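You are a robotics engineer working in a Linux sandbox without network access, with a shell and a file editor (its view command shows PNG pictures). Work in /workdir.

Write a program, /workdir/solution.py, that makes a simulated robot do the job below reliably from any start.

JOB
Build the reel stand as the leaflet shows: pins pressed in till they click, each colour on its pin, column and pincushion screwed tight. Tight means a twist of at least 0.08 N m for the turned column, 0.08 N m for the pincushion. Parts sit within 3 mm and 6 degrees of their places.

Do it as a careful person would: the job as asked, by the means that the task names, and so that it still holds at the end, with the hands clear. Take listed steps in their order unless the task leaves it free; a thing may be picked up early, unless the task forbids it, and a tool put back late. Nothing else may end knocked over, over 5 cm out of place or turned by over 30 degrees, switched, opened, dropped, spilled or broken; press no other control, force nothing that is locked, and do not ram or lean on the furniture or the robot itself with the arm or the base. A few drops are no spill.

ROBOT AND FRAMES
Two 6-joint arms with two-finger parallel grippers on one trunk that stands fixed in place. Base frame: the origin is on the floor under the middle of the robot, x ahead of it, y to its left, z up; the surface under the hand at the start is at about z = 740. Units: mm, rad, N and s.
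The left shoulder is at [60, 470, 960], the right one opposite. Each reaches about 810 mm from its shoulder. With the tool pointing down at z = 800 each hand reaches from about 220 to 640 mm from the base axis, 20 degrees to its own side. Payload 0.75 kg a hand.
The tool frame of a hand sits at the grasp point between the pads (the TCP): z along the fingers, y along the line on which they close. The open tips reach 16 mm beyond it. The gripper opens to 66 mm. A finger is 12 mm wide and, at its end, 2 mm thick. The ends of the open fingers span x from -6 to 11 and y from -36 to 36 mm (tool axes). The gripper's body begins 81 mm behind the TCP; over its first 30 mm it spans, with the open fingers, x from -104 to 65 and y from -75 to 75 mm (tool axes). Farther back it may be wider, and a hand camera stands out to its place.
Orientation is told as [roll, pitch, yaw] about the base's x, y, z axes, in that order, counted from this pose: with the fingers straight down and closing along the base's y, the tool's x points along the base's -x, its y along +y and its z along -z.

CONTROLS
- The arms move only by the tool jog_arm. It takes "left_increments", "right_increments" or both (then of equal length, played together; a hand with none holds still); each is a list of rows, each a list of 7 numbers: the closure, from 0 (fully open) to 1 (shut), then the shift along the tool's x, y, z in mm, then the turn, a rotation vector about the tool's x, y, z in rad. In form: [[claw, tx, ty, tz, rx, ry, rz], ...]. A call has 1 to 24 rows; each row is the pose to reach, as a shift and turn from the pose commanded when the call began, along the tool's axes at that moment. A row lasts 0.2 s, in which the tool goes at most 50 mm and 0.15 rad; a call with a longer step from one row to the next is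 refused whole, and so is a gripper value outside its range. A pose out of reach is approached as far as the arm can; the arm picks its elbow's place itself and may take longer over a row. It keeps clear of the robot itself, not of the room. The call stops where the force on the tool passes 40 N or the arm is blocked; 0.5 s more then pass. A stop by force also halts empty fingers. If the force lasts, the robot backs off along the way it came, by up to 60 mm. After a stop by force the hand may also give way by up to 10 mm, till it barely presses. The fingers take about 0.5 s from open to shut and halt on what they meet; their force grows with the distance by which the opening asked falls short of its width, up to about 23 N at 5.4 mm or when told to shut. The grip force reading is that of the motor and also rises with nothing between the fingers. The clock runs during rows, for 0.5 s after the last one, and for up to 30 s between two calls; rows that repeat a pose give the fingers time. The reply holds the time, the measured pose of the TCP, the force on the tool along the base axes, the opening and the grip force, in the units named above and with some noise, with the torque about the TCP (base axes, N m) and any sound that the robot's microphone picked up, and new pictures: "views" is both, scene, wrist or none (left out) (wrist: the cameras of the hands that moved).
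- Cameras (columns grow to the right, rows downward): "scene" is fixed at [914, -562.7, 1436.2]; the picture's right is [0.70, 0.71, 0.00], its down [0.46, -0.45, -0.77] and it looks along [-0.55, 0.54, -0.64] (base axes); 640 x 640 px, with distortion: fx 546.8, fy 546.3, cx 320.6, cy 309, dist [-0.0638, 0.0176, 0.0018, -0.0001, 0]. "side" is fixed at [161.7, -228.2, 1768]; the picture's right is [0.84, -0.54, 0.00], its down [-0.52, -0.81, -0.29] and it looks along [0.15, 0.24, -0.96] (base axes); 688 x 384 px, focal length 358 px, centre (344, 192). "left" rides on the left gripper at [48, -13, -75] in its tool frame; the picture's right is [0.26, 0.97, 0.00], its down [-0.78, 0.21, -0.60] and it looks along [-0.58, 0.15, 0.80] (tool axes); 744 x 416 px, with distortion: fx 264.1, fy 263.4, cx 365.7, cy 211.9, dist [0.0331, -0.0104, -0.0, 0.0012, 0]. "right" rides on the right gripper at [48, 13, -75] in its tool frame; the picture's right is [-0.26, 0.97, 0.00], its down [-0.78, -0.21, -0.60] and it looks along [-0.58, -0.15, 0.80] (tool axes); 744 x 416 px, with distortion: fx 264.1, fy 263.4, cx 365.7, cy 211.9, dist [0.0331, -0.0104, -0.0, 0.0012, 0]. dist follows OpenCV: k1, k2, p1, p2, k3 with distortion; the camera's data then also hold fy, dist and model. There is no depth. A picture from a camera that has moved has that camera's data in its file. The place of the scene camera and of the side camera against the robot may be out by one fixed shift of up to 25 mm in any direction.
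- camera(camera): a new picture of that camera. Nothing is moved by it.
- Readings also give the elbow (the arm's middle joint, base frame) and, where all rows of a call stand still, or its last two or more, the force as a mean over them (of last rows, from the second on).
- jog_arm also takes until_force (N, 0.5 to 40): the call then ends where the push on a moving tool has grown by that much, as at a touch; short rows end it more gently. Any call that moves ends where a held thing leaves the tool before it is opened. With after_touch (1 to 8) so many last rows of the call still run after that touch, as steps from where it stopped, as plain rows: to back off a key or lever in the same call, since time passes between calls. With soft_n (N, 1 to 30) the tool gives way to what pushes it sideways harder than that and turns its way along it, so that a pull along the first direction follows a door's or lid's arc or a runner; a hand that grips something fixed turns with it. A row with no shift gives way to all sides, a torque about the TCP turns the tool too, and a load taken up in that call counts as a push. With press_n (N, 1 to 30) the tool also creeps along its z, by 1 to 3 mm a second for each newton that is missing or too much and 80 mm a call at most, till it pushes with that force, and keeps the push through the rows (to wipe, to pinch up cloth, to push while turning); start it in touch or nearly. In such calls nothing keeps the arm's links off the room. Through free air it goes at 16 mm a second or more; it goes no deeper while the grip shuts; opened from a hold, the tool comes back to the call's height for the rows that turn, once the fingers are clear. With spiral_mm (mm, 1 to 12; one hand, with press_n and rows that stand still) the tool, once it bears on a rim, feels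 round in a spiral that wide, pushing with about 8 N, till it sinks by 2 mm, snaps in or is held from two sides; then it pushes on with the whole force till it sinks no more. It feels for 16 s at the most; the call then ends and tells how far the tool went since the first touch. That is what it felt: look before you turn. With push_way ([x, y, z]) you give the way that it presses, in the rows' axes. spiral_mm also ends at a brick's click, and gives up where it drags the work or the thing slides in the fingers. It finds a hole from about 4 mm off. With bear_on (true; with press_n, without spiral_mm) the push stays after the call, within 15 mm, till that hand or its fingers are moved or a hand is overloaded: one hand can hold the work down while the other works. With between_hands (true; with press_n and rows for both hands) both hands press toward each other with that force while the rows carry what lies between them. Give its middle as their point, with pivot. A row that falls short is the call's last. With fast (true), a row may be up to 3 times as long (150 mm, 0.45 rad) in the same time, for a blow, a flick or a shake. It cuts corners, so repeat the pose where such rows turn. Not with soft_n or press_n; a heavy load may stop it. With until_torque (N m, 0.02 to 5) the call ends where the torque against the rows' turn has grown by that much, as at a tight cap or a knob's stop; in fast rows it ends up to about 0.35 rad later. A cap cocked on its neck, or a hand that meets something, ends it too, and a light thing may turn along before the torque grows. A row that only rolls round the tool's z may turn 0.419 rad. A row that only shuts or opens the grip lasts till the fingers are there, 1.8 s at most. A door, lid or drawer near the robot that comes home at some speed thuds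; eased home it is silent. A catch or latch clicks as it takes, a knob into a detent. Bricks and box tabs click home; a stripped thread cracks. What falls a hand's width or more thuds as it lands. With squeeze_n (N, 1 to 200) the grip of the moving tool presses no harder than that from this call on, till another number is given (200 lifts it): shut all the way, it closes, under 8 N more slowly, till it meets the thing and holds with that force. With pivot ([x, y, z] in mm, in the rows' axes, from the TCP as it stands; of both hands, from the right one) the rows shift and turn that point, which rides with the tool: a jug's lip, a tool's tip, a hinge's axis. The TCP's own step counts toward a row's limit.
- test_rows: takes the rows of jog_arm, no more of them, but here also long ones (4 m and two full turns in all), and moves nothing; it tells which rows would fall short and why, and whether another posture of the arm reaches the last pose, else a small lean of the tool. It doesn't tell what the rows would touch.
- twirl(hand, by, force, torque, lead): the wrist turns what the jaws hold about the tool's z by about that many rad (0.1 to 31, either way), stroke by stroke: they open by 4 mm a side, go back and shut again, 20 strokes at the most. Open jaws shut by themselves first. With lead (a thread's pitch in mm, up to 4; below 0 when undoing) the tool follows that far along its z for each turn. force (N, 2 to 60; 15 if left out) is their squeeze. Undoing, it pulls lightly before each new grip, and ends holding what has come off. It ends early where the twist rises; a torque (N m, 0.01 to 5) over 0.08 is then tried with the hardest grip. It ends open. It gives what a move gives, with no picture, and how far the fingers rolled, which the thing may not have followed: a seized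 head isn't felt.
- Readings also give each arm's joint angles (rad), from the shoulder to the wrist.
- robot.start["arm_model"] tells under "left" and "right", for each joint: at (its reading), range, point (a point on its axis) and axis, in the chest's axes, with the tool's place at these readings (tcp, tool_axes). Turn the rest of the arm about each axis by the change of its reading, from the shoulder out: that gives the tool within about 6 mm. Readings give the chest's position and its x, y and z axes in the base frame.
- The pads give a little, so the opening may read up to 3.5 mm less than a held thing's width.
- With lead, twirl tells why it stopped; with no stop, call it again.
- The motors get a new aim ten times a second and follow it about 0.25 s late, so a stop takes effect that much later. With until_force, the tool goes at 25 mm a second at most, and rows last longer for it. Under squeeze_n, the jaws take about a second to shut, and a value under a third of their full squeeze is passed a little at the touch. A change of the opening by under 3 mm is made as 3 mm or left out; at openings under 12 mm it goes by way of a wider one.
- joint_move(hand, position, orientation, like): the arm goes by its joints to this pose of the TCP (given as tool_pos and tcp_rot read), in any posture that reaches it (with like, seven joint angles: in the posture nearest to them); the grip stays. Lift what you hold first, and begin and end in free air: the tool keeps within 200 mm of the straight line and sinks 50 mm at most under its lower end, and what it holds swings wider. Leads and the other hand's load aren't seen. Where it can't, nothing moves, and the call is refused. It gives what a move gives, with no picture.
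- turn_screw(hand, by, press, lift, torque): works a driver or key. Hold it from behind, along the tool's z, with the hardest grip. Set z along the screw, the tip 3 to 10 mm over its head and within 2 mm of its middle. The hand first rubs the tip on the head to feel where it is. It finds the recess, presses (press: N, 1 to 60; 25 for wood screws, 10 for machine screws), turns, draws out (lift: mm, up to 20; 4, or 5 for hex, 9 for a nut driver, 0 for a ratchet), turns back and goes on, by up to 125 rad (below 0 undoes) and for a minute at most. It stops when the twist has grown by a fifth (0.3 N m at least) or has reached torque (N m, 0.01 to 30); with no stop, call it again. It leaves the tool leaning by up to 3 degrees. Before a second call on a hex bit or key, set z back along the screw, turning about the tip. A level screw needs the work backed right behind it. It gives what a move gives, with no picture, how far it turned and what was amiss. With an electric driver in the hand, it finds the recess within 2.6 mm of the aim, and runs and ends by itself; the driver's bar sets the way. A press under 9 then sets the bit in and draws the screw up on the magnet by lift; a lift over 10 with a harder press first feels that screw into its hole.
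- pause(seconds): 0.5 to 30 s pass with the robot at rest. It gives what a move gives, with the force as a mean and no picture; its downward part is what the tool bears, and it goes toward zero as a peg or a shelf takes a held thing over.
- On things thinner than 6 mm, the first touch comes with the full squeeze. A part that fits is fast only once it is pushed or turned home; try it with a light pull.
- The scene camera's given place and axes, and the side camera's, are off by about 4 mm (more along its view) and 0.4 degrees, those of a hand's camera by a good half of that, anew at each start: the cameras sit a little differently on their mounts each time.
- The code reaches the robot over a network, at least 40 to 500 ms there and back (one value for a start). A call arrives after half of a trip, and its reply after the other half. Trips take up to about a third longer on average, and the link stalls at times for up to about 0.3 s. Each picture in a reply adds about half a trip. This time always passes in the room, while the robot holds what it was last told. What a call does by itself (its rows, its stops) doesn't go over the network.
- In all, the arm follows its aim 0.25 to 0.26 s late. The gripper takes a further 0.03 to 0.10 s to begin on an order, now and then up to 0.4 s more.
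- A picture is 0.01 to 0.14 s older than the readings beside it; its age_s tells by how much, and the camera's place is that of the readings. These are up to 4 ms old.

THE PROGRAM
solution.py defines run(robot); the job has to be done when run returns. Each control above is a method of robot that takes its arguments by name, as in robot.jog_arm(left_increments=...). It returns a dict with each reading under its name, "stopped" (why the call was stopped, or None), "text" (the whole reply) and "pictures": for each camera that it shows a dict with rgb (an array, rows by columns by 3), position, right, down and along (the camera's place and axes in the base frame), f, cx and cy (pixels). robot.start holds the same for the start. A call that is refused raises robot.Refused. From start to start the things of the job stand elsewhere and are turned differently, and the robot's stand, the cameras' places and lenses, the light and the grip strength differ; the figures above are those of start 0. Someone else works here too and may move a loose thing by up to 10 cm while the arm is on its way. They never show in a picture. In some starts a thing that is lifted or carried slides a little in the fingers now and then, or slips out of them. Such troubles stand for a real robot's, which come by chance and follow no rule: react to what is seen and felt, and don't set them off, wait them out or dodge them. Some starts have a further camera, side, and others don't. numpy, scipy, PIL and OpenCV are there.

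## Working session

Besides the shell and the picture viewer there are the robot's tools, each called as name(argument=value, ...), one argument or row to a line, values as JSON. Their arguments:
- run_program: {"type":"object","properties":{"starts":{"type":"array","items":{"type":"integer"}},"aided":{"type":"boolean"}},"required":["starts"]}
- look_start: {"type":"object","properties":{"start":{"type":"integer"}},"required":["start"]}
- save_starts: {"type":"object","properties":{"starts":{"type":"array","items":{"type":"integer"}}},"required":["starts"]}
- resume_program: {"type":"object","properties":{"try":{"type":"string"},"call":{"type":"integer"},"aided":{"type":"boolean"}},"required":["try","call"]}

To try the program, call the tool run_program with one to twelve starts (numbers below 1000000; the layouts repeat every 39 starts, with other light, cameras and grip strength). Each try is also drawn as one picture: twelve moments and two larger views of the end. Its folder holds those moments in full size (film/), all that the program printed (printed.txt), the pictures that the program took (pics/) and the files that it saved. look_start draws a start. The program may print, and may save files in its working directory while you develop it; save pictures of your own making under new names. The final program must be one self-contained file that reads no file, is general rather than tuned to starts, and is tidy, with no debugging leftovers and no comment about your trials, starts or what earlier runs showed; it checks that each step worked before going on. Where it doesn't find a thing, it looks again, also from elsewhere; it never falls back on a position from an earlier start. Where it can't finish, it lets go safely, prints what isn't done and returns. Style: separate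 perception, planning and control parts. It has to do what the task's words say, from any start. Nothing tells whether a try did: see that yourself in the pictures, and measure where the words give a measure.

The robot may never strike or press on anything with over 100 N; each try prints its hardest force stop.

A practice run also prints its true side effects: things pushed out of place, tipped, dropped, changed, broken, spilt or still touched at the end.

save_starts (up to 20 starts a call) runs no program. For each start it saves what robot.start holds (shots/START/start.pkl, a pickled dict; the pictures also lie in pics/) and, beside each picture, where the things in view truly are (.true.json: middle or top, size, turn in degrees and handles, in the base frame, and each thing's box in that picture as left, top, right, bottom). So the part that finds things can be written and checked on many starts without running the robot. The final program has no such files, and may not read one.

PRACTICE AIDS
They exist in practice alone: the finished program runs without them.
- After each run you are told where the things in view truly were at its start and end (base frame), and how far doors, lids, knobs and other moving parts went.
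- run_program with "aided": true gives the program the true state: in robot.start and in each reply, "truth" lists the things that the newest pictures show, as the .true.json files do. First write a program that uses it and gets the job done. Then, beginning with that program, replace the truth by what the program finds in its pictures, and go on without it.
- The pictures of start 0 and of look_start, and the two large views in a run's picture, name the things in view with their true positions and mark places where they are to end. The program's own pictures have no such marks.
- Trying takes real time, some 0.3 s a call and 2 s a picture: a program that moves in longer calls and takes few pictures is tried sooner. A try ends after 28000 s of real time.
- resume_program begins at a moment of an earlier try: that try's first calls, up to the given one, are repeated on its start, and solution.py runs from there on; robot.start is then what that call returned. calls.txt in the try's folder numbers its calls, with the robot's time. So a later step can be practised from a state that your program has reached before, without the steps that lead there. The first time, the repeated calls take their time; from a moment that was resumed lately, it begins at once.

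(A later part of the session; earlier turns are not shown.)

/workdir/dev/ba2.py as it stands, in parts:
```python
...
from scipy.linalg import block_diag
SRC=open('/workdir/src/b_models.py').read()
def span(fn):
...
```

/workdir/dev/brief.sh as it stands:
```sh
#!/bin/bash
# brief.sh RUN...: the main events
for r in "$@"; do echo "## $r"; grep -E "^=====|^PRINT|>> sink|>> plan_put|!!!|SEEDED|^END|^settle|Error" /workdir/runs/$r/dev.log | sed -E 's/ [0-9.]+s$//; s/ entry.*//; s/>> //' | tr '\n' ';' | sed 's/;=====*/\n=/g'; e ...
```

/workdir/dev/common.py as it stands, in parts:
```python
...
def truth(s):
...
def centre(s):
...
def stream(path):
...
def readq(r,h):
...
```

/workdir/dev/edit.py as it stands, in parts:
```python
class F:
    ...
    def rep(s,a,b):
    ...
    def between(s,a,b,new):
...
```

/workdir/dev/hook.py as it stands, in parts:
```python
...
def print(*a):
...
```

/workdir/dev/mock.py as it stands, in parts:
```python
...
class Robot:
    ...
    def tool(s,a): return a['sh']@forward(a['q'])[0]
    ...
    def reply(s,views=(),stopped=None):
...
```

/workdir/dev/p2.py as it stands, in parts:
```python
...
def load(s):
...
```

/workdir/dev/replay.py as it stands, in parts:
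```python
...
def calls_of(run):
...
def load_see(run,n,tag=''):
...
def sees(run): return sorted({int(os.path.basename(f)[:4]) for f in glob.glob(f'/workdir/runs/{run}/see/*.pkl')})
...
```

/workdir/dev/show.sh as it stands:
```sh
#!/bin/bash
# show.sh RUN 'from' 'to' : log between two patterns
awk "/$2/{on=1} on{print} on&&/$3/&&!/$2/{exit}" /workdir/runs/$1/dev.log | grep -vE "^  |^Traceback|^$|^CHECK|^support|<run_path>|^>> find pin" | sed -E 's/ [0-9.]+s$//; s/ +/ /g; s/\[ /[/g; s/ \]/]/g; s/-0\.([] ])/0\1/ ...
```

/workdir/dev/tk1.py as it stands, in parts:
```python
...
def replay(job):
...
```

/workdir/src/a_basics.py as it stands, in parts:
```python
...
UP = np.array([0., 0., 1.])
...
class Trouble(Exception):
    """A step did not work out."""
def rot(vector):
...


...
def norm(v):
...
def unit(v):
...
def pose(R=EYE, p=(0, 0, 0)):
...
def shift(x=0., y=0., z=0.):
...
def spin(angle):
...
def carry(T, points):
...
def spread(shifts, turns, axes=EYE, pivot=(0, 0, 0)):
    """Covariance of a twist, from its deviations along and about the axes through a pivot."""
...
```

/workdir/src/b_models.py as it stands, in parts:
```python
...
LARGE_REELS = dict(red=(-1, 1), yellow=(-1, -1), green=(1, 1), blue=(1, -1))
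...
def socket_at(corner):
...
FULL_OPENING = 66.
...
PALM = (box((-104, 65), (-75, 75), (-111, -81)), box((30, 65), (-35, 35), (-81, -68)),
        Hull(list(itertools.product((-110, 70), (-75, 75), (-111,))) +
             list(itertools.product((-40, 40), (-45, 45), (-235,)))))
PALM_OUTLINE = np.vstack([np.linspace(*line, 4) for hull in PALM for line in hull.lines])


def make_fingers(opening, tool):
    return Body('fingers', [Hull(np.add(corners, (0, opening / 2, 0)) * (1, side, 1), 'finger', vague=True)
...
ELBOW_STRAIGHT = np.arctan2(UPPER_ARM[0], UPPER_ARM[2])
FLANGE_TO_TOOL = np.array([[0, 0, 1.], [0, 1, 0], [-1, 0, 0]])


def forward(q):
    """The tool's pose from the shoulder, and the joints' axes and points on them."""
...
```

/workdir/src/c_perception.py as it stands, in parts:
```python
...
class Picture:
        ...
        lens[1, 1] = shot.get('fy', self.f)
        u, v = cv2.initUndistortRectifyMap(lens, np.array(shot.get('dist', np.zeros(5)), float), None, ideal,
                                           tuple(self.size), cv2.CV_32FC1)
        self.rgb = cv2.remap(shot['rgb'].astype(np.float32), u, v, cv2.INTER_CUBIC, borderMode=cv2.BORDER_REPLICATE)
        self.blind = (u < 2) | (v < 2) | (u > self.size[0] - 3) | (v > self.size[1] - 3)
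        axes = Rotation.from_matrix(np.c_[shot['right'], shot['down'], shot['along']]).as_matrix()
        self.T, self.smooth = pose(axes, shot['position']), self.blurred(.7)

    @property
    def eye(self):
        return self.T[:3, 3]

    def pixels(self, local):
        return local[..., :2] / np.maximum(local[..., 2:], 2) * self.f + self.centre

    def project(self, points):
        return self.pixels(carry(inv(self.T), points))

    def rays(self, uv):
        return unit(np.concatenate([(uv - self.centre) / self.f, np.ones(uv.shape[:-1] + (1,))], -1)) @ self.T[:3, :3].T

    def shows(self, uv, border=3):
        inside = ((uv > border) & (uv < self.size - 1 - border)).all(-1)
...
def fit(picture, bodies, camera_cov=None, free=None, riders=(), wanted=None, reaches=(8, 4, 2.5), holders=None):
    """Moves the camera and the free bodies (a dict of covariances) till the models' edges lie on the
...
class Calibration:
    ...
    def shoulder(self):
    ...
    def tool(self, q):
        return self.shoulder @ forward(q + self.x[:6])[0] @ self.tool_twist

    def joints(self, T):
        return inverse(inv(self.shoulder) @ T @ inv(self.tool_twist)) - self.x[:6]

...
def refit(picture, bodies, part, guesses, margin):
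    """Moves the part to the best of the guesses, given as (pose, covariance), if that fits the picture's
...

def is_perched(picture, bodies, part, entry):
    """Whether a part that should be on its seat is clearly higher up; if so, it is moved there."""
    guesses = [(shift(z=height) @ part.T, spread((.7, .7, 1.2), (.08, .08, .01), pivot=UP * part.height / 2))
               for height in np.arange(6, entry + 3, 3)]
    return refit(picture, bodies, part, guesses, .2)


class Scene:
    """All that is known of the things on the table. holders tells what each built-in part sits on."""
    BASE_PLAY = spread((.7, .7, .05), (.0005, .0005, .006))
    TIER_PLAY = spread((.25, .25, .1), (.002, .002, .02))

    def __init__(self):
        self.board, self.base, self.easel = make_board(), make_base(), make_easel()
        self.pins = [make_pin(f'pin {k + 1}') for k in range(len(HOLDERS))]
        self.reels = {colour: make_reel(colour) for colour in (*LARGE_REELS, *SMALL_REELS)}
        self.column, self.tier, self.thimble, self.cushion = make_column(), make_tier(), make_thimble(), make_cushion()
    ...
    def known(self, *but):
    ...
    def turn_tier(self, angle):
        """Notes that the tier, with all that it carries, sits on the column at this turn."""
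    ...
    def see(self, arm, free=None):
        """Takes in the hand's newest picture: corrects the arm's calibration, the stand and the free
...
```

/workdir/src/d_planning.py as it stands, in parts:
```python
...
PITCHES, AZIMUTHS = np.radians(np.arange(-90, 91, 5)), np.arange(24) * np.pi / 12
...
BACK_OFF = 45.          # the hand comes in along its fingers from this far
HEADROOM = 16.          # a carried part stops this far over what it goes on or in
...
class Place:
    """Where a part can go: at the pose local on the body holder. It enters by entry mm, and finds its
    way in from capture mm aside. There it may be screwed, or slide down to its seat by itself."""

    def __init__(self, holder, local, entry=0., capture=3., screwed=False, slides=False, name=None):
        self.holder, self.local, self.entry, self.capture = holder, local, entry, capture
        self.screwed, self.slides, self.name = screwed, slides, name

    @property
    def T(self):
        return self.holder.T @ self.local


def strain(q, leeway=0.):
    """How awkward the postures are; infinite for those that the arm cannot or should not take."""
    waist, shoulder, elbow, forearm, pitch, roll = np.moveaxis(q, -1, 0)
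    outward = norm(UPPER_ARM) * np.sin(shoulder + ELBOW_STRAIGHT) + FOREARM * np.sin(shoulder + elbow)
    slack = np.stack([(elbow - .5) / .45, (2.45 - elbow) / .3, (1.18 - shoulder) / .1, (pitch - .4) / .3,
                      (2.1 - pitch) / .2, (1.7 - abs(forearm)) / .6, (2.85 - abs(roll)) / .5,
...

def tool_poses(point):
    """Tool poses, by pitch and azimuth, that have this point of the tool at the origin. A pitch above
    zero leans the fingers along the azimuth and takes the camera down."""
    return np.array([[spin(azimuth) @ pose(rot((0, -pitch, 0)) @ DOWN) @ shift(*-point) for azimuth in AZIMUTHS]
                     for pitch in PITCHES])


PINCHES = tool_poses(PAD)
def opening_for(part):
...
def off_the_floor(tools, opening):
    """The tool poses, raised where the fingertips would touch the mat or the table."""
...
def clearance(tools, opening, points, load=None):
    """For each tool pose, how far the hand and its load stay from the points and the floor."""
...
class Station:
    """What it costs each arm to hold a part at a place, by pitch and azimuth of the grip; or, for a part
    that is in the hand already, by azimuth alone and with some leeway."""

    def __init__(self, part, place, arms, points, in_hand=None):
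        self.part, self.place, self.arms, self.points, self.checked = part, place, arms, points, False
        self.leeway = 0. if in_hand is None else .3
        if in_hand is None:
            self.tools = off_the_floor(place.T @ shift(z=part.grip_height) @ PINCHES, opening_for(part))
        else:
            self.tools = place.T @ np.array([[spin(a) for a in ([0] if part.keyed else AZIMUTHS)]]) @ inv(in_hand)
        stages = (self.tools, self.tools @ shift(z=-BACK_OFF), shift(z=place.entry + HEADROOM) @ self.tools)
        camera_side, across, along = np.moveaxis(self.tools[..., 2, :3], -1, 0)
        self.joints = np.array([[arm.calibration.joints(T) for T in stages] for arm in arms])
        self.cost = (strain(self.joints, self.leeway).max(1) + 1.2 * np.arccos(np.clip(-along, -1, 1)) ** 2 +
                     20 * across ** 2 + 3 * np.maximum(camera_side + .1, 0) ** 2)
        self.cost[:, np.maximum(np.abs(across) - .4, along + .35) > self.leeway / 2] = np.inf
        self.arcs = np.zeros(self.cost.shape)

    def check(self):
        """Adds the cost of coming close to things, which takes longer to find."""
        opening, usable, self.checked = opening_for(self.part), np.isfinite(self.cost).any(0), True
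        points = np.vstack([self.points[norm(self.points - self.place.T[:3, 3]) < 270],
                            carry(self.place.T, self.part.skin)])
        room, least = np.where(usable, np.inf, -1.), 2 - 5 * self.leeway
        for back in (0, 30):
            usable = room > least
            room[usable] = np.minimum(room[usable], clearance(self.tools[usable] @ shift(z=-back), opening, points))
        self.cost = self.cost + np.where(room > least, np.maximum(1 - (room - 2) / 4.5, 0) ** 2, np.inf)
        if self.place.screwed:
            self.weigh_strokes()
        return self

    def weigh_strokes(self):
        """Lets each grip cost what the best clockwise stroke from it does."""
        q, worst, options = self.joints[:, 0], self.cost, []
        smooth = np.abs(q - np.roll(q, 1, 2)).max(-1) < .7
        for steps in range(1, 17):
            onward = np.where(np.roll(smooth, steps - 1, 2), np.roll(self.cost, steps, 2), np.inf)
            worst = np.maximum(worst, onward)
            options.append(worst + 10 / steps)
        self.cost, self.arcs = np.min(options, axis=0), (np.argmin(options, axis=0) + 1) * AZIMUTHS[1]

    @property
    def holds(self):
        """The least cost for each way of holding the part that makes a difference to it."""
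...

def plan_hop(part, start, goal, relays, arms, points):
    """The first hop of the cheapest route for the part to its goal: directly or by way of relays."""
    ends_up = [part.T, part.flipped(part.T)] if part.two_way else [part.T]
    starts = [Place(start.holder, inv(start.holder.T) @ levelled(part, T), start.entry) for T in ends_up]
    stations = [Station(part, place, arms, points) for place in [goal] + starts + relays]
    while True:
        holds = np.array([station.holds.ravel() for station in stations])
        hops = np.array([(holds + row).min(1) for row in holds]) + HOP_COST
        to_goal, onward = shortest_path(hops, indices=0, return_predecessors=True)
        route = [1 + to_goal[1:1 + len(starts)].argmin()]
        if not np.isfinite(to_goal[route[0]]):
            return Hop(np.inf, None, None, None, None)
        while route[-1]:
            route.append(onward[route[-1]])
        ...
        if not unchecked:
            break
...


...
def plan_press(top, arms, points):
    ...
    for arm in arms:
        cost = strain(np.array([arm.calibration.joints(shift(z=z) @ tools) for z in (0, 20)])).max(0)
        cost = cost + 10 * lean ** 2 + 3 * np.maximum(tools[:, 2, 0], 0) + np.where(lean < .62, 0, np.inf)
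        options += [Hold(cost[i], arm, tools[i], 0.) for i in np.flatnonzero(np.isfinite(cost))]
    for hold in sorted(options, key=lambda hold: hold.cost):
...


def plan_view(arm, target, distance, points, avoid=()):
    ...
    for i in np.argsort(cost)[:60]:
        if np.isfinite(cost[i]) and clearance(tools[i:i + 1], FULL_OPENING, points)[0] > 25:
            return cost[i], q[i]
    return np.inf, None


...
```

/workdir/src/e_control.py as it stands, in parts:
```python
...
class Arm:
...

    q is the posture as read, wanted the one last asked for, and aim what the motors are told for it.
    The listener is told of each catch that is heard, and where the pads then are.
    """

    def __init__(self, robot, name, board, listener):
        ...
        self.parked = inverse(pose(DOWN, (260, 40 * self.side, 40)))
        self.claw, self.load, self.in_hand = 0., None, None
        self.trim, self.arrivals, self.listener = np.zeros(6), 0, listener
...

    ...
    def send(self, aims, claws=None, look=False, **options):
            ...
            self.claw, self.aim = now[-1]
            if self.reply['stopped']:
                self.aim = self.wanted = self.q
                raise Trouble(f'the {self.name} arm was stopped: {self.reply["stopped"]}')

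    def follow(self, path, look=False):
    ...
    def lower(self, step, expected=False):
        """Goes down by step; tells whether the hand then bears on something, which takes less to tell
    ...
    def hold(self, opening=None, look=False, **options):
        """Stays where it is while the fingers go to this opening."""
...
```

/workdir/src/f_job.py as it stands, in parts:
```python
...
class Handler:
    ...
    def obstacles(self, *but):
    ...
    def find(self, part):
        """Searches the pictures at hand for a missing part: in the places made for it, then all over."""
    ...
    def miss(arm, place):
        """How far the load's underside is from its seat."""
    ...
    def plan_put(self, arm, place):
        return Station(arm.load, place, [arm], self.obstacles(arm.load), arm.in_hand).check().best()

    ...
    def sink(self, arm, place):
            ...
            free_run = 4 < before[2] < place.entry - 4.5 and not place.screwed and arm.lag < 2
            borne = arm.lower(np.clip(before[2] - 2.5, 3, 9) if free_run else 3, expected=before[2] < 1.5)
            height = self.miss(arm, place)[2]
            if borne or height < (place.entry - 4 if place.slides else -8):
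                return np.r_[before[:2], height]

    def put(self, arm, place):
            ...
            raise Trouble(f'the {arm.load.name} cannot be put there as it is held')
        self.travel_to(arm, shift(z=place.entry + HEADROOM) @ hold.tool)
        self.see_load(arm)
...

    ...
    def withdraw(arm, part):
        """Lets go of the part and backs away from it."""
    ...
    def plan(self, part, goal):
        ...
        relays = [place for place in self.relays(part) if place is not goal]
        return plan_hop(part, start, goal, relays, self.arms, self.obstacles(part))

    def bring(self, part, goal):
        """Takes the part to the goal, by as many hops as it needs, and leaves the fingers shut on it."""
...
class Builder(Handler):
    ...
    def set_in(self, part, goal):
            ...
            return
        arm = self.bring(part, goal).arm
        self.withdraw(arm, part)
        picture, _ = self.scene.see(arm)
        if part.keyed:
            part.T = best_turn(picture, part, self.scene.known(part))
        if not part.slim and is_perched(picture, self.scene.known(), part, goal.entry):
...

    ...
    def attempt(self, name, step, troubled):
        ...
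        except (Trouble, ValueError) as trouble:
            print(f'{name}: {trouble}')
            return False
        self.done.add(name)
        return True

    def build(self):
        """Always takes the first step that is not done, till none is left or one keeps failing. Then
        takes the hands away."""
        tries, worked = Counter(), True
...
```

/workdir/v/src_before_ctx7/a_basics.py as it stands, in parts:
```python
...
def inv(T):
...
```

```bash
cd /workdir && for s in 80 86 168 103 82 99 134 46 143 120 137 77; do for p in column pincushion; do awk "/^=+ $p /{on=1;next} /^=====/{on=0} on" runs/019_start$s/dev.log | grep -E " stroke |withdraw| screw_on " | sed -E 's/.* stroke .*twist(-?[0-9.]+).*/\1/; s/.* screw_on .*/|/; s/.*withdraw.*/W/' | sed 's/0\././g' | tr '\n' ' ' | sed "s/^/$s ${p:0:3}: /; s/ | /|/g"; echo; done; done | grep -v '^$' | cut -c1-420
```

```text
80 col: .08 .05 .10 .04 .09 .08 W .07 .04 .02 .05 .09 .06|.10 .08 .06 .07 .10 .06|.05 .06 .05 .02 .05 .08|.05 .04 .05 .04 .07 .08|.07 .04 .07 .08 .08 .24|.19|W 
86 col: .00 .09 W .05 .05 .08|.05 .08 .10|.06 .05 .08|.09 .06 .12|.07 .01 .07|.05 .09 .09|.07 .07 .08|.06 .07 .09|.06 .06 .11|.02 .05 .08|.05 .06 .03|.08 .08 .04|.07 .08 .32|.28|W 
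168 col: .07 .02 .08 .03 W .06 .05 .09|.06 .07 .09|.08 .04 .08|.07 .08 .07|.03 .07 .10|.07 .08 .08|.06 .04 .11|.08 .08 .05|.07 .03 .07|.06 .21|.28|W 
103 col: .04 .06 .07 W .06 .02 .12|.04 .04 .09|.10 .06 .09|.05 .09 .07|.02 .10 .05|.06 .06 .09|.05 .07 .07|.04 .05 .08|.04 .05 .06|.09 .06 .05|.04 .12 .11|.05 .03 .06|.05 .21|.12 .23|W 
82 col: .10 .02 .10 W .09 .05 .07|.10 .05 .07|.07 .05 .07|.06 .03 .11|.09 .06 .10|.06 .09 .00|.04 .07 .04|.07 .06 .10|.04 .05 .10|.05 .04 .10|.06 .06 .07|.04 .04 .05|.05 .16 .23|.19|W 
99 col: .08 .04 .06 .03 .05 .08 W .10 .05 .06 .09 .06 .10|.09 .10 .05 .05 .09 .06|.07 .05 .06 .07 .09 .09|.12 .03 .02 .02 .04 .11|.07 .06 .04 .02 .06 .15|.26|.23|W 
134 col: .09 .01 .03 -.01 .06 .03 W .07 .06 .03 .03 .06 .09|.06 .07 .03 .08 .03 .06|.05 .06 .04 .04 .04 .07|.02 .04 .04 .03 .02 .06|.07 .04 .06 .06 .08 .21|.22|W 
134 pin: .06 .08 .07 .07 .06 .03 W .08 .06 .04 .06 .05 .06|.05 .05 .05 .06 .07 .07|.05 .03 .05 .07 .05 .07|.06 .05 .06 .08 .05 .06|.09 .05 .03 .06 .09 .07|.03 .09 .23|.26|W 
46 col: .07 .06 .09 .08 .07 .08 W .08 .06 .08 .11 .06 .08|.06 .10 .08 .05 .03 .09|.05 .09 .03 .07 .03 .07|.07 .08 .05 .07 .10 .08|.10 .07 .10 .06 .07 .18|.30|W 
46 pin: .05 .05 .05 W .05 .09 .10|.03 .05 .11|.04 .06 .05|.13 .05 .08|.09 .04 .09|.07 .04 .11|.08 .06 .05|.09 .04 .06|.05 .06 .07|.09 .05 .09|.08 .09 .07|.04 .11 .32|.37|W 
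143 col: .04 .07 .09 W .06 .05 .07|.04 .06 .06|.04 .04 .07|.07 .07 .08|.05 .11 .07|.04 .06 .04|.08 .02 .08|.03 .04 .09|.04 .06 .05|.05 .06 .08|.06 .03 .11|.03 .09 .06|.02 .20|.31|W 
143 pin: .08 .09 .04 W .06 .07 .06|.03 .06 .08|.06 .05 .05|.01 .03 .12|.06 .05 .06|.04 .08 .06|.04 .08 .07|.03 .08 .08|.04 .06 .12|.02 .05 .07|.04 .02 .02|.03 .05 .10|.06 .08 .10|.06 .11 .44|.36|W 
120 col: .02 .02 .04 .06 .09 .05 W .06 .02 .06 .06 .07 .03|.04 .08 .09 .09 .08 .02|.09 .05 .09 .07 .06 .07|.07 .04 .09 .06 .05 .08|.06 .09 .09 .09 .08 .21|.19|W 
120 pin: .08 .07 .09 W .10 .07 .08|.04 .06 .09|.07 .07 .10|.07 .05 .09|.00 .10 .06|.05 .05 .09|.05 .05 .08|.07 .06 .05|.03 .07 .11|.06 .06 .06|.05 .23|.21|W 
137 col: .05 .06 .08 .05 .04 .08 W .07 .08 .02 .08 .06 .07|.06 .06 .07 .07 .06 .11|.03 .04 .06 .04 .05 .09|.08 .05 .08 .09 .06 .04|.09 .09 .02 .04 .06 .17|.32|.32|W 
137 pin: .09 .04 .07 .03 .07 .05 W .08 .06 .08 .07 .06 .07|.07 .06 .04 .05 .08 .09|.05 .05 .07 .06 .04 .06|.08 .08 .07 .07 .07 .10|.06 .05 .07 .03 .07 .08|.08 .08 .35|.31|W 
77 col: .06 .05 .11 W .09 .09 .09|.08 .05 .09|.09 .07 .10|.07 .06 .10|.02 .06 .09|.07 .07 .06|.07 .12 .10|.08 .01 .08|.04 .08 .10|.06 .05 .04|.06 .06 .23|.26|W 
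```

```bash
cd /workdir && cat > /tmp/a.py <<'E'
exec(open('/workdir/dev/replay.py').read())
np.set_printoptions(precision=1,suppress=True,linewidth=200)
def leaning(picture,bodies,pin):
    ways=np.arange(6)*np.pi/3
    guesses=[(pin.T@pose(rot(a*np.array([np.cos(w),np.sin(w),0]))),spread((.05,.05,.3),(.02,.02,.001))) for a,w in [(0,0)]+[(.045,w) for w in ways]]
    return refit(picture,bodies,pin,guesses,.08)
for run in ('019_start82','019_start99','019_start80','019_start86','019_start168','019_start103'):
    mv=stream(f'/workdir/runs/{run}/moves.pkl'); S=sees(run); out=[]
    for a,b in zip(mv,mv[1:]):
        if a['kind']=='approach' and b['kind']=='press_home':
            n=max(s for s in S if s<=a['n']); sc,arm,free=load_see(run,n); p,r=sc.see(arm,free)
            pin=min(sc.pins,key=lambda pin:norm(pin.middle-arm.tool[:3,3])); T0=pin.T
            th=arm.truth['things'] if isinstance(arm.truth,dict) else arm.truth
            o=centre(int(run.split('start')[1])); t=min([t for t in th if 'pin' in t['name']],key=lambda t:norm(t['centre']-o-pin.middle))
            t0=time.time(); m=leaning(p,sc.known(),pin)
            out.append(f"{n}:{t['tilt']}|{np.degrees(np.arccos(min(pin.T[2,2],1))):.1f}")
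    print(run,' '.join(out),round(time.time()-t0,2))
E
python /tmp/a.py; grep -h '!!!' runs/019*/dev.log | sed 's/.*!!!//' | sort | uniq -c
```

```text
019_start82 60:0|1.2 113:0|0.0 123:4|3.9 132:5|4.5 143:6|4.7 155:0|0.0 205:0|3.0 239:0|0.0 0.1
019_start99 33:0|0.0 74:0|0.0 103:0|0.0 135:0|0.0 0.1
019_start80 30:0|0.0 54:0|0.0 134:0|0.8 163:0|0.0 0.1
019_start86 42:0|0.0 78:0|0.0 105:0|0.1 137:0|0.0 314:0|1.9 0.1
019_start168 44:0|0.0 71:0|0.0 99:0|2.6 147:0|0.1 294:0|0.1 321:0|0.1 0.1
019_start103 54:0|1.2 101:0|1.7 160:0|0.0 194:0|0.1 0.05
      8  None pop
     32  None snap
```

```bash
cd /workdir && for s in 80 86 168 103; do dev/brief.sh 019_start$s | sed -n '/= column/,$p' | cut -c1-250; done; dev/show.sh 019_start168 '= blue reel' '= green reel' | cut -c1-150 | tail -32
```

```text
= column t427 cpu57;settle column 0.65;plan_put cost 0.8 pitch 5 arc 240;sink column miss[ 0.28 -0.66  4.05]
= blue reel t666 cpu68;settle blue reel 0.74;plan_put cost 0.0 pitch 5 arc 0;sink blue reel miss[-0.43 -0.05 -0.62];settle blue reel 0.75;plan_put cost 0.1 pitch 10 arc 0;sink blue reel miss[ 0.2   0.14 41.94]
= green reel t747 cpu78;settle green reel 0.81;plan_put cost 0.6 pitch 30 arc 0;#295 jog_arm !!! None pop;sink green reel miss[-0.06  0.24 39.57];#296 jog_arm !!! None snap
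= yellow reel t785 cpu83;settle yellow reel 0.84;plan_put cost 0.0 pitch 6 arc 0;sink yellow reel miss[-0.13  0.49 43.01]
= red reel t822 cpu88;settle red reel 0.79;plan_put cost 0.2 pitch 20 arc 0;sink red reel miss[ 0.6  -0.63 42.44]
= check of the large reels t858 cpu93
= taking the hands away t877 cpu95;PRINT UNDONE [];END cpu 95.204578773 t 882.5;
= column t387 cpu48;settle column 0.71;plan_put cost 2.3 pitch 30 arc 90;sink column miss[-0.1   0.49  3.65]
= blue reel t720 cpu64;settle blue reel 0.76;plan_put cost 0.2 pitch 25 arc 0;sink blue reel miss[ 0.66 -0.61 43.8 ]
= green reel t777 cpu71;settle green reel 0.84;plan_put cost 0.2 pitch 20 arc 0;sink green reel miss[-0.13 -1.02 44.04]
= yellow reel t819 cpu76;settle yellow reel 0.74;plan_put cost 0.2 pitch 20 arc 0;#310 jog_arm !!! None pop;sink yellow reel miss[-0.81 -0.11 42.61]
= pin for the yellow reel t862 cpu81;#319 jog_arm !!! None snap
= red reel t887 cpu82;settle red reel 0.79;plan_put cost 0.0 pitch 5 arc 0;sink red reel miss[-0.58  0.65 42.08]
= check of the large reels t928 cpu87
= taking the hands away t945 cpu88;PRINT UNDONE [];END cpu 87.973977544 t 950.6;
= column t371 cpu51;settle column 0.69;plan_put cost 1.4 pitch 10 arc 150;sink column miss[ 0.32 -0.07  4.07]
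= blue reel t646 cpu66;settle blue reel 0.78;plan_put cost 0.2 pitch 21 arc 0;sink blue reel miss[-0.63 -0.49 -0.55];settle blue reel 0.76;plan_put cost 0.0 pitch 10 arc 0;sink blue reel miss[-0.81 -0.87 40.82];#292 jog_arm !!! None pop
= pin for the blue reel t725 cpu76;#301 jog_arm !!! None snap
= green reel t742 cpu76;settle green reel 0.84;plan_put cost 0.2 pitch 20 arc 0;#317 jog_arm !!! None pop;sink green reel miss[-0.96  0.48 44.2 ]
= pin for the green reel t787 cpu81;#329 jog_arm !!! None snap
= yellow reel t806 cpu81;settle yellow reel 0.85;plan_put cost 0.3 pitch 25 arc 0;#345 jog_arm !!! None pop;sink yellow reel miss[ 0.59  1.09 42.58];#346 jog_arm !!! None snap
= red reel t847 cpu87;settle red reel 0.81;plan_put cost 0.0 pitch 5 arc 0;sink red reel miss[-0.37  0.06 43.11]
= check of the large reels t884 cpu93
= taking the hands away t901 cpu94;PRINT UNDONE [];END cpu 94.387689194 t 905.7;
= column t500 cpu60;settle column 0.62;plan_put cost 2.0 pitch 20 arc 105;sink column miss[ 0.2  -0.43  4.06]
= blue reel t791 cpu74;settle blue reel 0.72;plan_put cost 0.0 pitch 5 arc 0;sink blue reel miss[ 0.6   0.41 -0.3 ];settle blue reel 0.76;plan_put cost 0.2 pitch 20 arc 0;sink blue reel miss[-0.57  0.48 43.72]
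= green reel t865 cpu83;settle green reel 0.76;plan_put cost 2.9 pitch 55 arc 0;#354 jog_arm !!! None pop;sink green reel miss[-0.72  0.3  43.2 ];#355 jog_arm !!! None snap
= yellow reel t908 cpu88;settle yellow reel 0.77;plan_put cost 0.0 pitch 5 arc 0;sink yellow reel miss[-0.58  0.99 -0.1 ];settle yellow reel 0.84;plan_put cost 0.0 pitch 5 arc 0;sink yellow reel miss[ 0.53 -0.5  42.91]
= red reel t978 cpu96;settle red reel 0.78;plan_put cost 0.5 pitch 35 arc 0;sink red reel miss[ 0.17 -0.07 41.87]
= check of the large reels t1018 cpu102
= taking the hands away t1040 cpu103;PRINT UNDONE [];END cpu 102.97834724 t 1045.0;
#282 see r q0.97 n608 tool[0 0 0] base[0.4 0] | blue reel q0.99 n163 d[0 0 0] [0 0 0] z-0.1 err[0.1 0.1 -0.1] tilt 0/0 yaw -0/-101
#283 t703 approach r err[-0.5 -0.5 0.7] F[-2 -2 1] open47.5
#283 see r q0.97 n590 tool[0.1 0.4 0.3] base[0.7 0.1] | blue reel q0.97 n216 d[0 0 0] [-0.1 0.1 -0.1] z-0.1 err[0.1 0.1 -0.2] tilt 0/0 yaw -0/-101
#284 see r q0.94 n498 tool[-0.1 -0.1 -0.4] base[0.6 0.2] | blue reel q0.92 n176 d[0.8 0.8 0] [0.1 -0.4 0] z-0.1 err[0 -0.3 -0.2] tilt 0/0 yaw -75/-97
#285 t706 pick r err[-0.4 -1.5 -2.2] F[-1 0 -2] open30.4
#286 t708 pick r err[0.1 -0.7 -1.7] F[0 0 -3] open30.4
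#286 see r q0.88 n385 tool[0.1 -0.1 -0.4] base[0.5 0.4] | held err[0.2 -0.2 -1.2] tilt 0/0 yaw -75/-97
>> plan_put cost 0.0 pitch 10 arc 0
#287 t714 travel r err[0.4 -1.1 -0.5] F[-4 -2 0] open30.4
#287 see r q0.71 n417 tool[0.2 0.2 0.9] base[-0.6 0.1] | held err[0.1 1.3 1.2] tilt 0/0 yaw -76/-97
#288 t716 approach r err[-0.2 0.2 1.5] F[0 1 2] open30.4
#288 see r q0.72 n398 tool[-0.6 0.1 -0.5] base[-0.6 0.4] | held err[-0.4 0.5 0.7] tilt 0/1 yaw -76/-98
>> line_up miss[-0.78 0.12 52.35] offset[0 0]
#289 t718 sink r err[-1.1 -1.1 1.2] F[-7 -4 5] open30.4
#290 t720 sink r err[0 -0.4 0.3] F[0 0 1] open30.4
#291 t721 sink r err[0.4 -0.3 -1.1] F[0 0 2] open30.4
>> sink blue reel miss[-0.81 -0.87 40.82] entry 48.4
#292 jog_arm !!! None pop
#293 t725 withdraw r err[0.8 -1.8 -3.7] F[-1 0 -3] open47.3
#293 see r q0.86 n540 tool[0.6 -0.2 -0.2] base[-0.4 0.3]
#293 see r q0.86 n539 tool[0.1 0 0.1] base[-0.4 0.3] | blue reel q1.00 n131 d[-0.1 -0.2 0.7] [0 0.1 -0.1] z25.0 err[-0.2 1.2 -1.] tilt 0/0 yaw -76/-10
========== pin for the blue reel t725 cpu76
#294 t728 travel r err[0.5 -2.5 -3.] F[-6 -6 -1] open0.0
#294 see r q0.84 n688 tool[-0.4 -0.3 -0.3] base[-0.3 -0.1]
#295 t730 approach r err[0.9 0.7 -0.1] F[0 0 1] open0.0
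#296 t732 approach r err[-0.4 -0.7 2.] F[0 1 2] open0.0
#297 t734 press_home r err[-0.2 -0.7 0.9] F[-4 -2 3] open0.0
#298 t735 press_home r err[0.3 -0.1 4.1] F[-4 -4 6] open0.0
#301 jog_arm !!! None snap
#303 t742 press_home r err[-1. -0.9 -4.4] F[0 0 -2] open0.0
#303 see r q0.85 n699 tool[0.2 -0.2 0.1] base[-0.3 -0.2]
========== green reel t742 cpu76
```

```bash
cd /workdir && cat > /tmp/a.py <<'E'
exec(open('/workdir/dev/replay.py').read())
np.set_printoptions(precision=1,suppress=True,linewidth=200)
for run in ('019_start82','019_start99','019_start80','019_start86','019_start168','019_start103'):
    mv=stream(f'/workdir/runs/{run}/moves.pkl'); S=sees(run); calls=calls_of(run)
    for i,m in enumerate(mv):
        if m['kind']=='approach' and mv[i+1]['kind']=='sink' and 'reel' in (m['load'] or ''):
            n=max(s for s in S if s<=m['n']); sc,arm,free=load_see(run,n); sc.see(arm,free)
            if arm.load.T[2,3]<60: continue
            colour=arm.load.name.split()[0]; top=carry(sc.base.T,np.r_[socket_at(LARGE_REELS[colour]),73.1])
            rad=unit((top-arm.calibration.shoulder[:3,3])*(1,1,0)); R=np.array([rad,np.cross(UP,rad),UP])
            k=i+1
            while mv[k]['kind']=='sink': k+=1
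            o=f"{run[9:]} {colour[:3]} "
            for c in range(m['n'],mv[k-1]['n']+2):
                r=calls[c]; T=arm.calibration.tool(readq(r,arm.name))@arm.in_hand
                o+=f"{R@(T[:3,3]-top)}F{(R@r[arm.name+'_contact_force'])[[0,2]].round().astype(int)}{(r.get('heard') or '').upper()} "
            print(re.sub(r' +',' ',o).replace('[ ','[').replace(' ]',']'))
E
python /tmp/a.py
```

```text
82 blu [-0.3 0.5 2.9]F[0 1] [0.2 0.4 0.1]F[0 0] [0.1 0.3 -3.]F[2 2] [-0.2 0.6 -5.9]F[0 1]POP [0.2 0.2 -6.9]F[5 0]SNAP 
99 blu [-0.3 0.5 2.5]F[0 1] [-0.9 0.6 -0.7]F[0 1] [-0. 0.7 -3.]F[0 1] [0.2 0.2 -5.1]F[0 1] [-0.4 -0.1 -5.3]F[0 0] 
99 gre [0.8 0.1 4.3]F[1 2] [-0.5 0.1 -0.9]F[-1 1] [-0.9 -0.1 -6.1]F[-6 0]POP [0.2 0. -6.6]F[4 0]SNAP 
80 blu [0. 0.7 3.9]F[1 0] [-0.9 0.7 -1.1]F[0 1] [0.2 0.1 -3.1]F[1 2] [-0.1 0.3 -6.4]F[0 2] [-0. 0.6 -6.9]F[4 0] 
80 gre [0.4 0.6 2.6]F[1 2] [-0.7 0.5 -1.4]F[-1 2] [0.1 0.3 -3.]F[0 1] [-0.7 -0.3 -8.8]F[-2 0]POP [-0.8 -0.4 -8.8]F[-1 0]SNAP 
80 yel [-0.5 -0.3 2.9]F[1 2] [-1.4 0.3 -0.9]F[-1 1] [0.1 0.5 -2.7]F[1 2] [-0.2 0.2 -5.4]F[1 2] [-1.1 -0.4 -5.5]F[1 0] 
80 red [-0.3 -0.1 3.1]F[0 1] [0.3 -0.7 -1.]F[0 2] [0. -0.8 -3.6]F[0 1] [0.1 -1. -6.]F[1 2] [-0.2 -0.7 -6.1]F[2 0] 
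86 blu [0.4 -1. 3.5]F[1 3] [-0.6 -1.1 -1.3]F[2 1] [0.1 -0.9 -2.4]F[1 2] [-0.1 -0.7 -4.6]F[1 1] [-0.5 -0.8 -5.3]F[1 0] 
86 gre [-0.1 0.4 1.1]F[1 1] [-0.2 -0.7 -1.5]F[3 1] [0.6 -0.9 -1.9]F[1 1] [0.6 -0.6 -4.4]F[-1 1] [-0.5 -1.1 -5.2]F[1 -1] 
86 yel [0.4 -0.5 3.7]F[1 1] [-0.4 -0.8 -0.8]F[2 2] [-0.4 -0.7 -2.4]F[-3 2] [-0.5 -0.5 -5.8]F[0 1]POP [-1.2 0.2 -8.2]F[2 -1] 
86 red [0.2 0.3 3.]F[1 0] [-0.4 0. -1.6]F[1 1] [-0.8 -0. -3.5]F[-1 1] [-0.6 0.1 -6.3]F[2 1] [-1.7 0.1 -6.9]F[-1 0] 
168 blu [-0.5 0.7 4.]F[0 2] [-2.7 0.2 0.8]F[-8 5] [-1.2 -0.1 -3.2]F[0 1] [-0.9 -0.3 -7.6]F[0 2] [-2.5 -0.6 -7.3]F[-1 0]POP 
168 gre [1.2 0.3 3.5]F[1 1] [-1.1 -0.4 -3.3]F[2 1]POP [-0.9 -0.3 -4.2]F[-3 1] [-0. -0.3 -3.7]F[1 0] 
168 yel [-0.8 1.2 2.5]F[0 2] [-0.6 1. 0.1]F[1 2] [-2.4 0.1 -5.8]F[-4 1]POP [-3.5 0.4 -6.6]F[1 -2]SNAP 
168 red [-0.6 -0.4 3.6]F[0 1] [-0.8 -0.2 -0.9]F[0 1] [-0.3 -0.3 -3.2]F[0 2] [-0. -0.4 -5.3]F[1 1] [-0.4 -0.7 -5.2]F[0 -1] 
103 blu [-0.2 -0.7 3.2]F[1 2] [-0.2 0.7 -1.7]F[-2 1] [-0.3 0.5 -4.7]F[-1 2] [0. 1.1 -6.6]F[6 0] 
103 gre [-0.1 0.3 2.3]F[0 1] [-0.7 -0.2 -2.3]F[-4 1] [-0.9 -0.1 -5.2]F[-6 1]POP [-1.4 0.1 -4.5]F[1 0]SNAP 
103 yel [0.1 -0.1 2.8]F[-1 1] [0.1 -0.8 0.3]F[1 2] [0.2 -0.8 -2.3]F[0 2] [-0. -0.9 -5.5]F[1 0] [1.2 -0.8 -5.5]F[3 0] 
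103 red [-0.6 0.6 2.1]F[0 1] [-0.3 0.4 -0.4]F[0 2] [0.2 0.1 -3.5]F[-1 1] [-0.1 -0.1 -6.5]F[0 1] [-0.8 -0.7 -8.5]F[1 -1] 
```

```bash
cd /workdir && cp -r src v/src_before_ctx8 && cat dev/edit.py && cat > /tmp/e.py <<'E'
exec(open('/workdir/dev/edit.py').read())
m=F('b_models.py')
m.rep('''PALM_OUTLINE = np.vstack([np.linspace(*line, 4) for hull in PALM for line in hull.lines])
''','''PALM_OUTLINE = np.vstack([np.linspace(*line, 4) for hull in PALM for line in hull.lines])
OPEN_HAND = np.vstack([PALM_OUTLINE] + [(np.linspace(*line, 8) + (0, FULL_OPENING / 2, 0)) * (1, side, 1)
                                        for hull in FINGER for line in hull.lines for side in (1, -1)])
''')
m.rep('''FLANGE_TO_TOOL = np.array([[0, 0, 1.], [0, 1, 0], [-1, 0, 0]])
''','''FLANGE_TO_TOOL = np.array([[0, 0, 1.], [0, 1, 0], [-1, 0, 0]])
PLATFORM_EDGE = (127., -127.)           # x and z of the front edge of what the arms stand on
''')
d=F('d_planning.py')
d.rep('''    way in from capture mm aside. There it may be screwed, or slide down to its seat by itself."""
''','''    way in from capture mm aside. There it may be screwed, or slide down to its seat by itself: the
    hand takes it in by depth mm only."""
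''')
d.rep('''        self.screwed, self.slides, self.name = screwed, slides, name
''','''        self.screwed, self.slides, self.name, self.depth = screwed, slides, name, 3.2 if slides else entry
''')
d.rep('''        return self.holder.T @ self.local

''','''        return self.holder.T @ self.local

    @property
    def let_go(self):
        """The part's pose when the hand lets go of it."""
        return shift(z=self.entry - self.depth) @ self.T

''')
d.rep('''def tool_poses(point):''','''def misgiving(arm, q):
    """What the postures cost for being like those in which this arm has just had trouble."""
    return sum(1.5 * np.exp(-(norm(np.nan_to_num(q) - troubled) / .4) ** 2) for troubled in arm.troubled)


def platform_gap(arm, q):
    """How far the open hand stays from the robot's own platform, both as the arm reads and truly."""
    points = np.vstack([carry(forward(q + offsets)[0], OPEN_HAND) for offsets in (0, arm.calibration.offsets)])
    return (points[:, ::2] - PLATFORM_EDGE).max(1).min()


def tool_poses(point):''')
d.between('''    """What it costs each arm to hold a part at a place''','''    def weigh_strokes''','''    """What it costs each arm to hold a part at a place, by pitch and azimuth of the grip; or, for a part
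    that is in the hand already, by azimuth alone. With leeway, more awkward grips are put up with."""

    def __init__(self, part, place, arms, points, leeway=0., in_hand=None):
        self.part, self.place, self.arms, self.points, self.leeway = part, place, arms, points, leeway
        if in_hand is None:
            self.tools = off_the_floor(place.let_go @ shift(z=part.grip_height) @ PINCHES, opening_for(part))
        else:
            self.tools = place.let_go @ np.array([[spin(a) for a in ([0] if part.keyed else AZIMUTHS)]]) @ inv(in_hand)
        stages = (self.tools, self.tools @ shift(z=-BACK_OFF), shift(z=place.depth + HEADROOM) @ self.tools)
        camera_side, across, along = np.moveaxis(self.tools[..., 2, :3], -1, 0)
        self.joints = np.array([[arm.calibration.joints(T) for T in stages] for arm in arms])
        self.cost = (strain(self.joints, leeway).max(1) + 1.2 * np.arccos(np.clip(-along, -1, 1)) ** 2 +
                     20 * across ** 2 + 3 * np.maximum(camera_side + .1, 0) ** 2)
        self.cost[:, np.maximum(np.abs(across) - .4, along + .35) > leeway / 2] = np.inf
        self.arcs, self.checked = np.zeros(self.cost.shape), False

    def check(self):
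        """Adds the cost of coming close to things, which takes longer to find."""
        opening, usable, self.checked = opening_for(self.part), np.isfinite(self.cost).any(0), True
        points = np.vstack([self.points[norm(self.points - self.place.T[:3, 3]) < 270],
                            carry(self.place.let_go, self.part.skin)])
        room, least = np.where(usable, np.inf, -1.), 2 - 5 * self.leeway
        for back in (0, 30):
            usable = room > least
            room[usable] = np.minimum(room[usable], clearance(self.tools[usable] @ shift(z=-back), opening, points))
        self.cost = self.cost + np.where(room > least, np.maximum(1 - (room - 2) / 4.5, 0) ** 2, np.inf)
        for arm, q, cost in zip(self.arms, self.joints[:, 0], self.cost):
            usable = np.isfinite(cost)
            gaps = np.array([platform_gap(arm, posture) for posture in q[usable]])
            cost[usable] += np.where(gaps > -20 * self.leeway, np.maximum(1 - gaps / 10, 0) ** 2, np.inf)
            cost += misgiving(arm, q)
        if self.place.screwed:
            self.weigh_strokes()
        return self

''')
d.rep('def plan_hop(part, start, goal, relays, arms, points):','def plan_hop(part, start, goal, relays, arms, points, leeway):')
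d.rep('stations = [Station(part, place, arms, points) for','stations = [Station(part, place, arms, points, leeway) for')
d.rep('''        cost = strain(np.array([arm.calibration.joints(shift(z=z) @ tools) for z in (0, 20)])).max(0)
        cost = cost + 10 * lean ** 2 + 3 * np.maximum(tools[:, 2, 0], 0) + np.where(lean < .62, 0, np.inf)
''','''        q = np.array([arm.calibration.joints(shift(z=z) @ tools) for z in (0, 20)])
        cost = strain(q).max(0) + misgiving(arm, q[0]) + 3 * np.maximum(tools[:, 2, 0], 0)
        cost = cost + np.where(lean < .62, 10 * lean ** 2, np.inf)
''')
d.rep('''        if np.isfinite(cost[i]) and clearance(tools[i:i + 1], FULL_OPENING, points)[0] > 25:
''','''        if np.isfinite(cost[i]) and min(clearance([tools[i]], FULL_OPENING, points)[0], platform_gap(arm, q[i])) > 25:
''')
p=F('c_perception.py')
p.rep('''    @property
    def shoulder(self):
        return shift(*self.x[6:9])''','''    @property
    def offsets(self):
        return self.x[:6]

    @property
    def shoulder(self):
        return shift(*self.x[6:9])''')
p.rep('forward(q + self.x[:6])[0] @','forward(q + self.offsets)[0] @')
p.rep('inv(self.tool_twist)) - self.x[:6]','inv(self.tool_twist)) - self.offsets')
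p.rep('forward(q + self.x[:6])','forward(q + self.offsets)')
p.between('def is_perched','class Scene','''def is_perched(picture, bodies, part, entry):
    """Whether a part that should be on its seat is clearly higher up; if so, it is moved there."""
    seat, play = part.T, spread((.5, .5, 1.2), (.08, .08, .01), pivot=UP * part.height / 2)
    refit(picture, bodies, part, [(shift(z=height) @ seat, play) for height in np.arange(6, entry + 3, 3)], .2)
    if (part.T - seat)[2, 3] < 5.5:
        part.T = seat
    return part.T is not seat


def find_lean(picture, bodies, pin):
    """Moves a pin that is loose in its hole to where it leans, if it clearly does."""
    leans = [pose(rot((.06 * np.cos(a), .06 * np.sin(a), 0))) for a in np.arange(8) * np.pi / 4]
    refit(picture, bodies, pin, [(pin.T @ lean, spread((.05, .05, .3), .015)) for lean in leans], .2)


''')
c=F('e_control.py')
c.rep('''    The listener is told of each catch that is heard, and where the pads then are.
''','''    troubled lists the postures in which the present step has gone wrong. The listener is told of each
    catch that is heard, and where the pads then are.
''')
c.rep('self.claw, self.load, self.in_hand = 0., None, None','self.claw, self.load, self.in_hand, self.troubled = 0., None, None, []')
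c.rep('''            if self.reply['stopped']:
                self.aim = self.wanted = self.q
                raise Trouble(f'the {self.name} arm was stopped: {self.reply["stopped"]}')
''','''            if self.reply['stopped'] or 'out of reach' in self.reply['text']:
                self.aim = self.wanted = self.q
                raise Trouble(f'the {self.name} arm was stopped: {self.reply["stopped"] or "out of reach"}')
''')
j=F('f_job.py')
j.rep("self.obstacles(arm.load), arm.in_hand).check()","self.obstacles(arm.load), .3, arm.in_hand).check()")
j.rep('''            borne = arm.lower(np.clip(before[2] - 2.5, 3, 9) if free_run else 3, expected=before[2] < 1.5)
            height = self.miss(arm, place)[2]
            if borne or height < (place.entry - 4 if place.slides else -8):
''','''            step = np.clip(before[2] - 2.5, 3, 9) if free_run else 3
            if place.slides:
                step = np.clip(before[2] - place.entry + place.depth, 1.5, 3)
            borne = arm.lower(step, expected=before[2] < 1.5)
            height = self.miss(arm, place)[2]
            if borne or height < (place.entry - 2.5 if place.slides else -8):
''')
j.rep('shift(z=place.entry + HEADROOM) @ hold.tool','shift(z=place.depth + HEADROOM) @ hold.tool')
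j.rep('''        return plan_hop(part, start, goal, relays, self.arms, self.obstacles(part))
''','''        planner = partial(plan_hop, part, start, goal, relays, self.arms, self.obstacles(part))
        hop = planner(leeway=0.)
        return hop if np.isfinite(hop.cost) else planner(leeway=.2)
''')
j.rep('''        arm = self.bring(part, goal).arm
        self.withdraw(arm, part)
''','''        arm = self.bring(part, goal).arm
        if goal.slides:
            arm.hold(opening_for(part))
        self.withdraw(arm, part)
''')
j.rep('''            print(f'{name}: {trouble}')
            return False
        self.done.add(name)
''','''            print(f'{name}: {trouble}')
            if self.busy:
                self.busy.troubled.append(self.busy.q)
            return False
        self.done.add(name)
        for arm in self.arms:
            arm.troubled = []
''')
E
python /tmp/e.py && ./build.sh && grep -n "text" dev/mock.py | head
```

```text
class F:
    def __init__(s,n): s.p='/workdir/src/'+n if '/' not in n else n; s.s=open(s.p).read()
    def rep(s,a,b):
        assert s.s.count(a)==1,(s.s.count(a),a); s.s=s.s.replace(a,b); open(s.p,'w').write(s.s); return s
    def between(s,a,b,new):
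        i=s.s.index(a); j=s.s.index(b,i+1) if b else len(s.s); s.s=s.s[:i]+new+s.s[j:]; open(s.p,'w').write(s.s); return s
2245 solution.py
```

```bash
cd /workdir && cat > /tmp/a.py <<'E'
exec(open('/workdir/dev/replay.py').read())
np.set_printoptions(precision=1,suppress=True,linewidth=200)
def scores(self, picture, start, changes):
    carried = [self.tier] + [part for part, holder in self.holders.items() if holder is self.tier]
    out=[]
    for change in changes:
        self.turn_tier(start+change)
        r = fit(picture, self.known()+[picture.fingers], free={self.tier: spread(.1, (.001, .001, .05))}, wanted=carried, reaches=(6, 3), holders=self.holders)
        out.append(((r.quality-.35)*sum(r.counts.values()), self.tier_turn))
    return np.array(out)
res=[]; t0=time.time()
for run in ('019_start120','019_start134','019_start143','019_start77'):
    for n in sees(run)[::3]:
        sc,arm,free=load_see(run,n)
        if sc.tier not in sc.holders: continue
        th=arm.truth['things'] if isinstance(arm.truth,dict) else arm.truth
        t=[t for t in th if 'tier' in t['name']]
        if not t: continue
        true=np.radians(t[0]['yaw']+90); sc.turn_tier(true); p,r=sc.see(arm,free)
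        if r.counts[sc.tier]<10: continue
        t1=time.time(); s=scores(sc,p,true,np.arange(-.3,.31,.1)+.03); dt=time.time()-t1
        err=np.degrees(s[:,1]-true); ok=abs(err)<2.5
        res.append((run,n,len(sc.holders),r.counts[sc.tier],s[ok,0].max(initial=-99),s[~ok,0].max(initial=-99),err[s[:,0].argmax()],dt))
pickle.dump(res,open('/tmp/res.pkl','wb'))
print(len(res),np.mean([r[-1] for r in res]))
print(' '.join(f'{r[1]}({r[2]}):{r[4]-r[5]:.0f}' for r in res))
E
timeout 550 python /tmp/a.py
```

```text
71 0.5321844967318253
116(2):47 122(2):49 128(2):44 142(2):68 149(2):40 160(2):51 167(2):44 179(3):73 189(3):109 207(4):80 223(5):151 237(5):183 241(5):105 250(6):175 256(5):177 260(5):181 271(6):250 277(6):-0 281(6):48 295(7):155 304(7):174 319(7):170 340(7):180 349(7):185 370(7):184 382(7):92 121(2):66 127(2):43 133(2):34 139(2):47 145(2):42 154(2):43 161(2):-1 169(3):96 176(3):30 187(4):92 228(6):54 234(6):259 241(6):134 267(7):148 288(7):152 309(7):140 320(7):146 326(7):63 144(2):38 150(2):63 157(2):70 165(2):43 174(2):66 180(3):4 187(3):6 202(4):53 211(4):162 217(4):49 227(4):161 244(5):148 256(6):236 263(6):53 266(6):18 271(6):164 286(7):189 304(7):198 317(7):195 335(7):187 353(7):196 366(7):194 379(7):-8 145(2):28 159(2):42 182(4):12 189(4):142
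```

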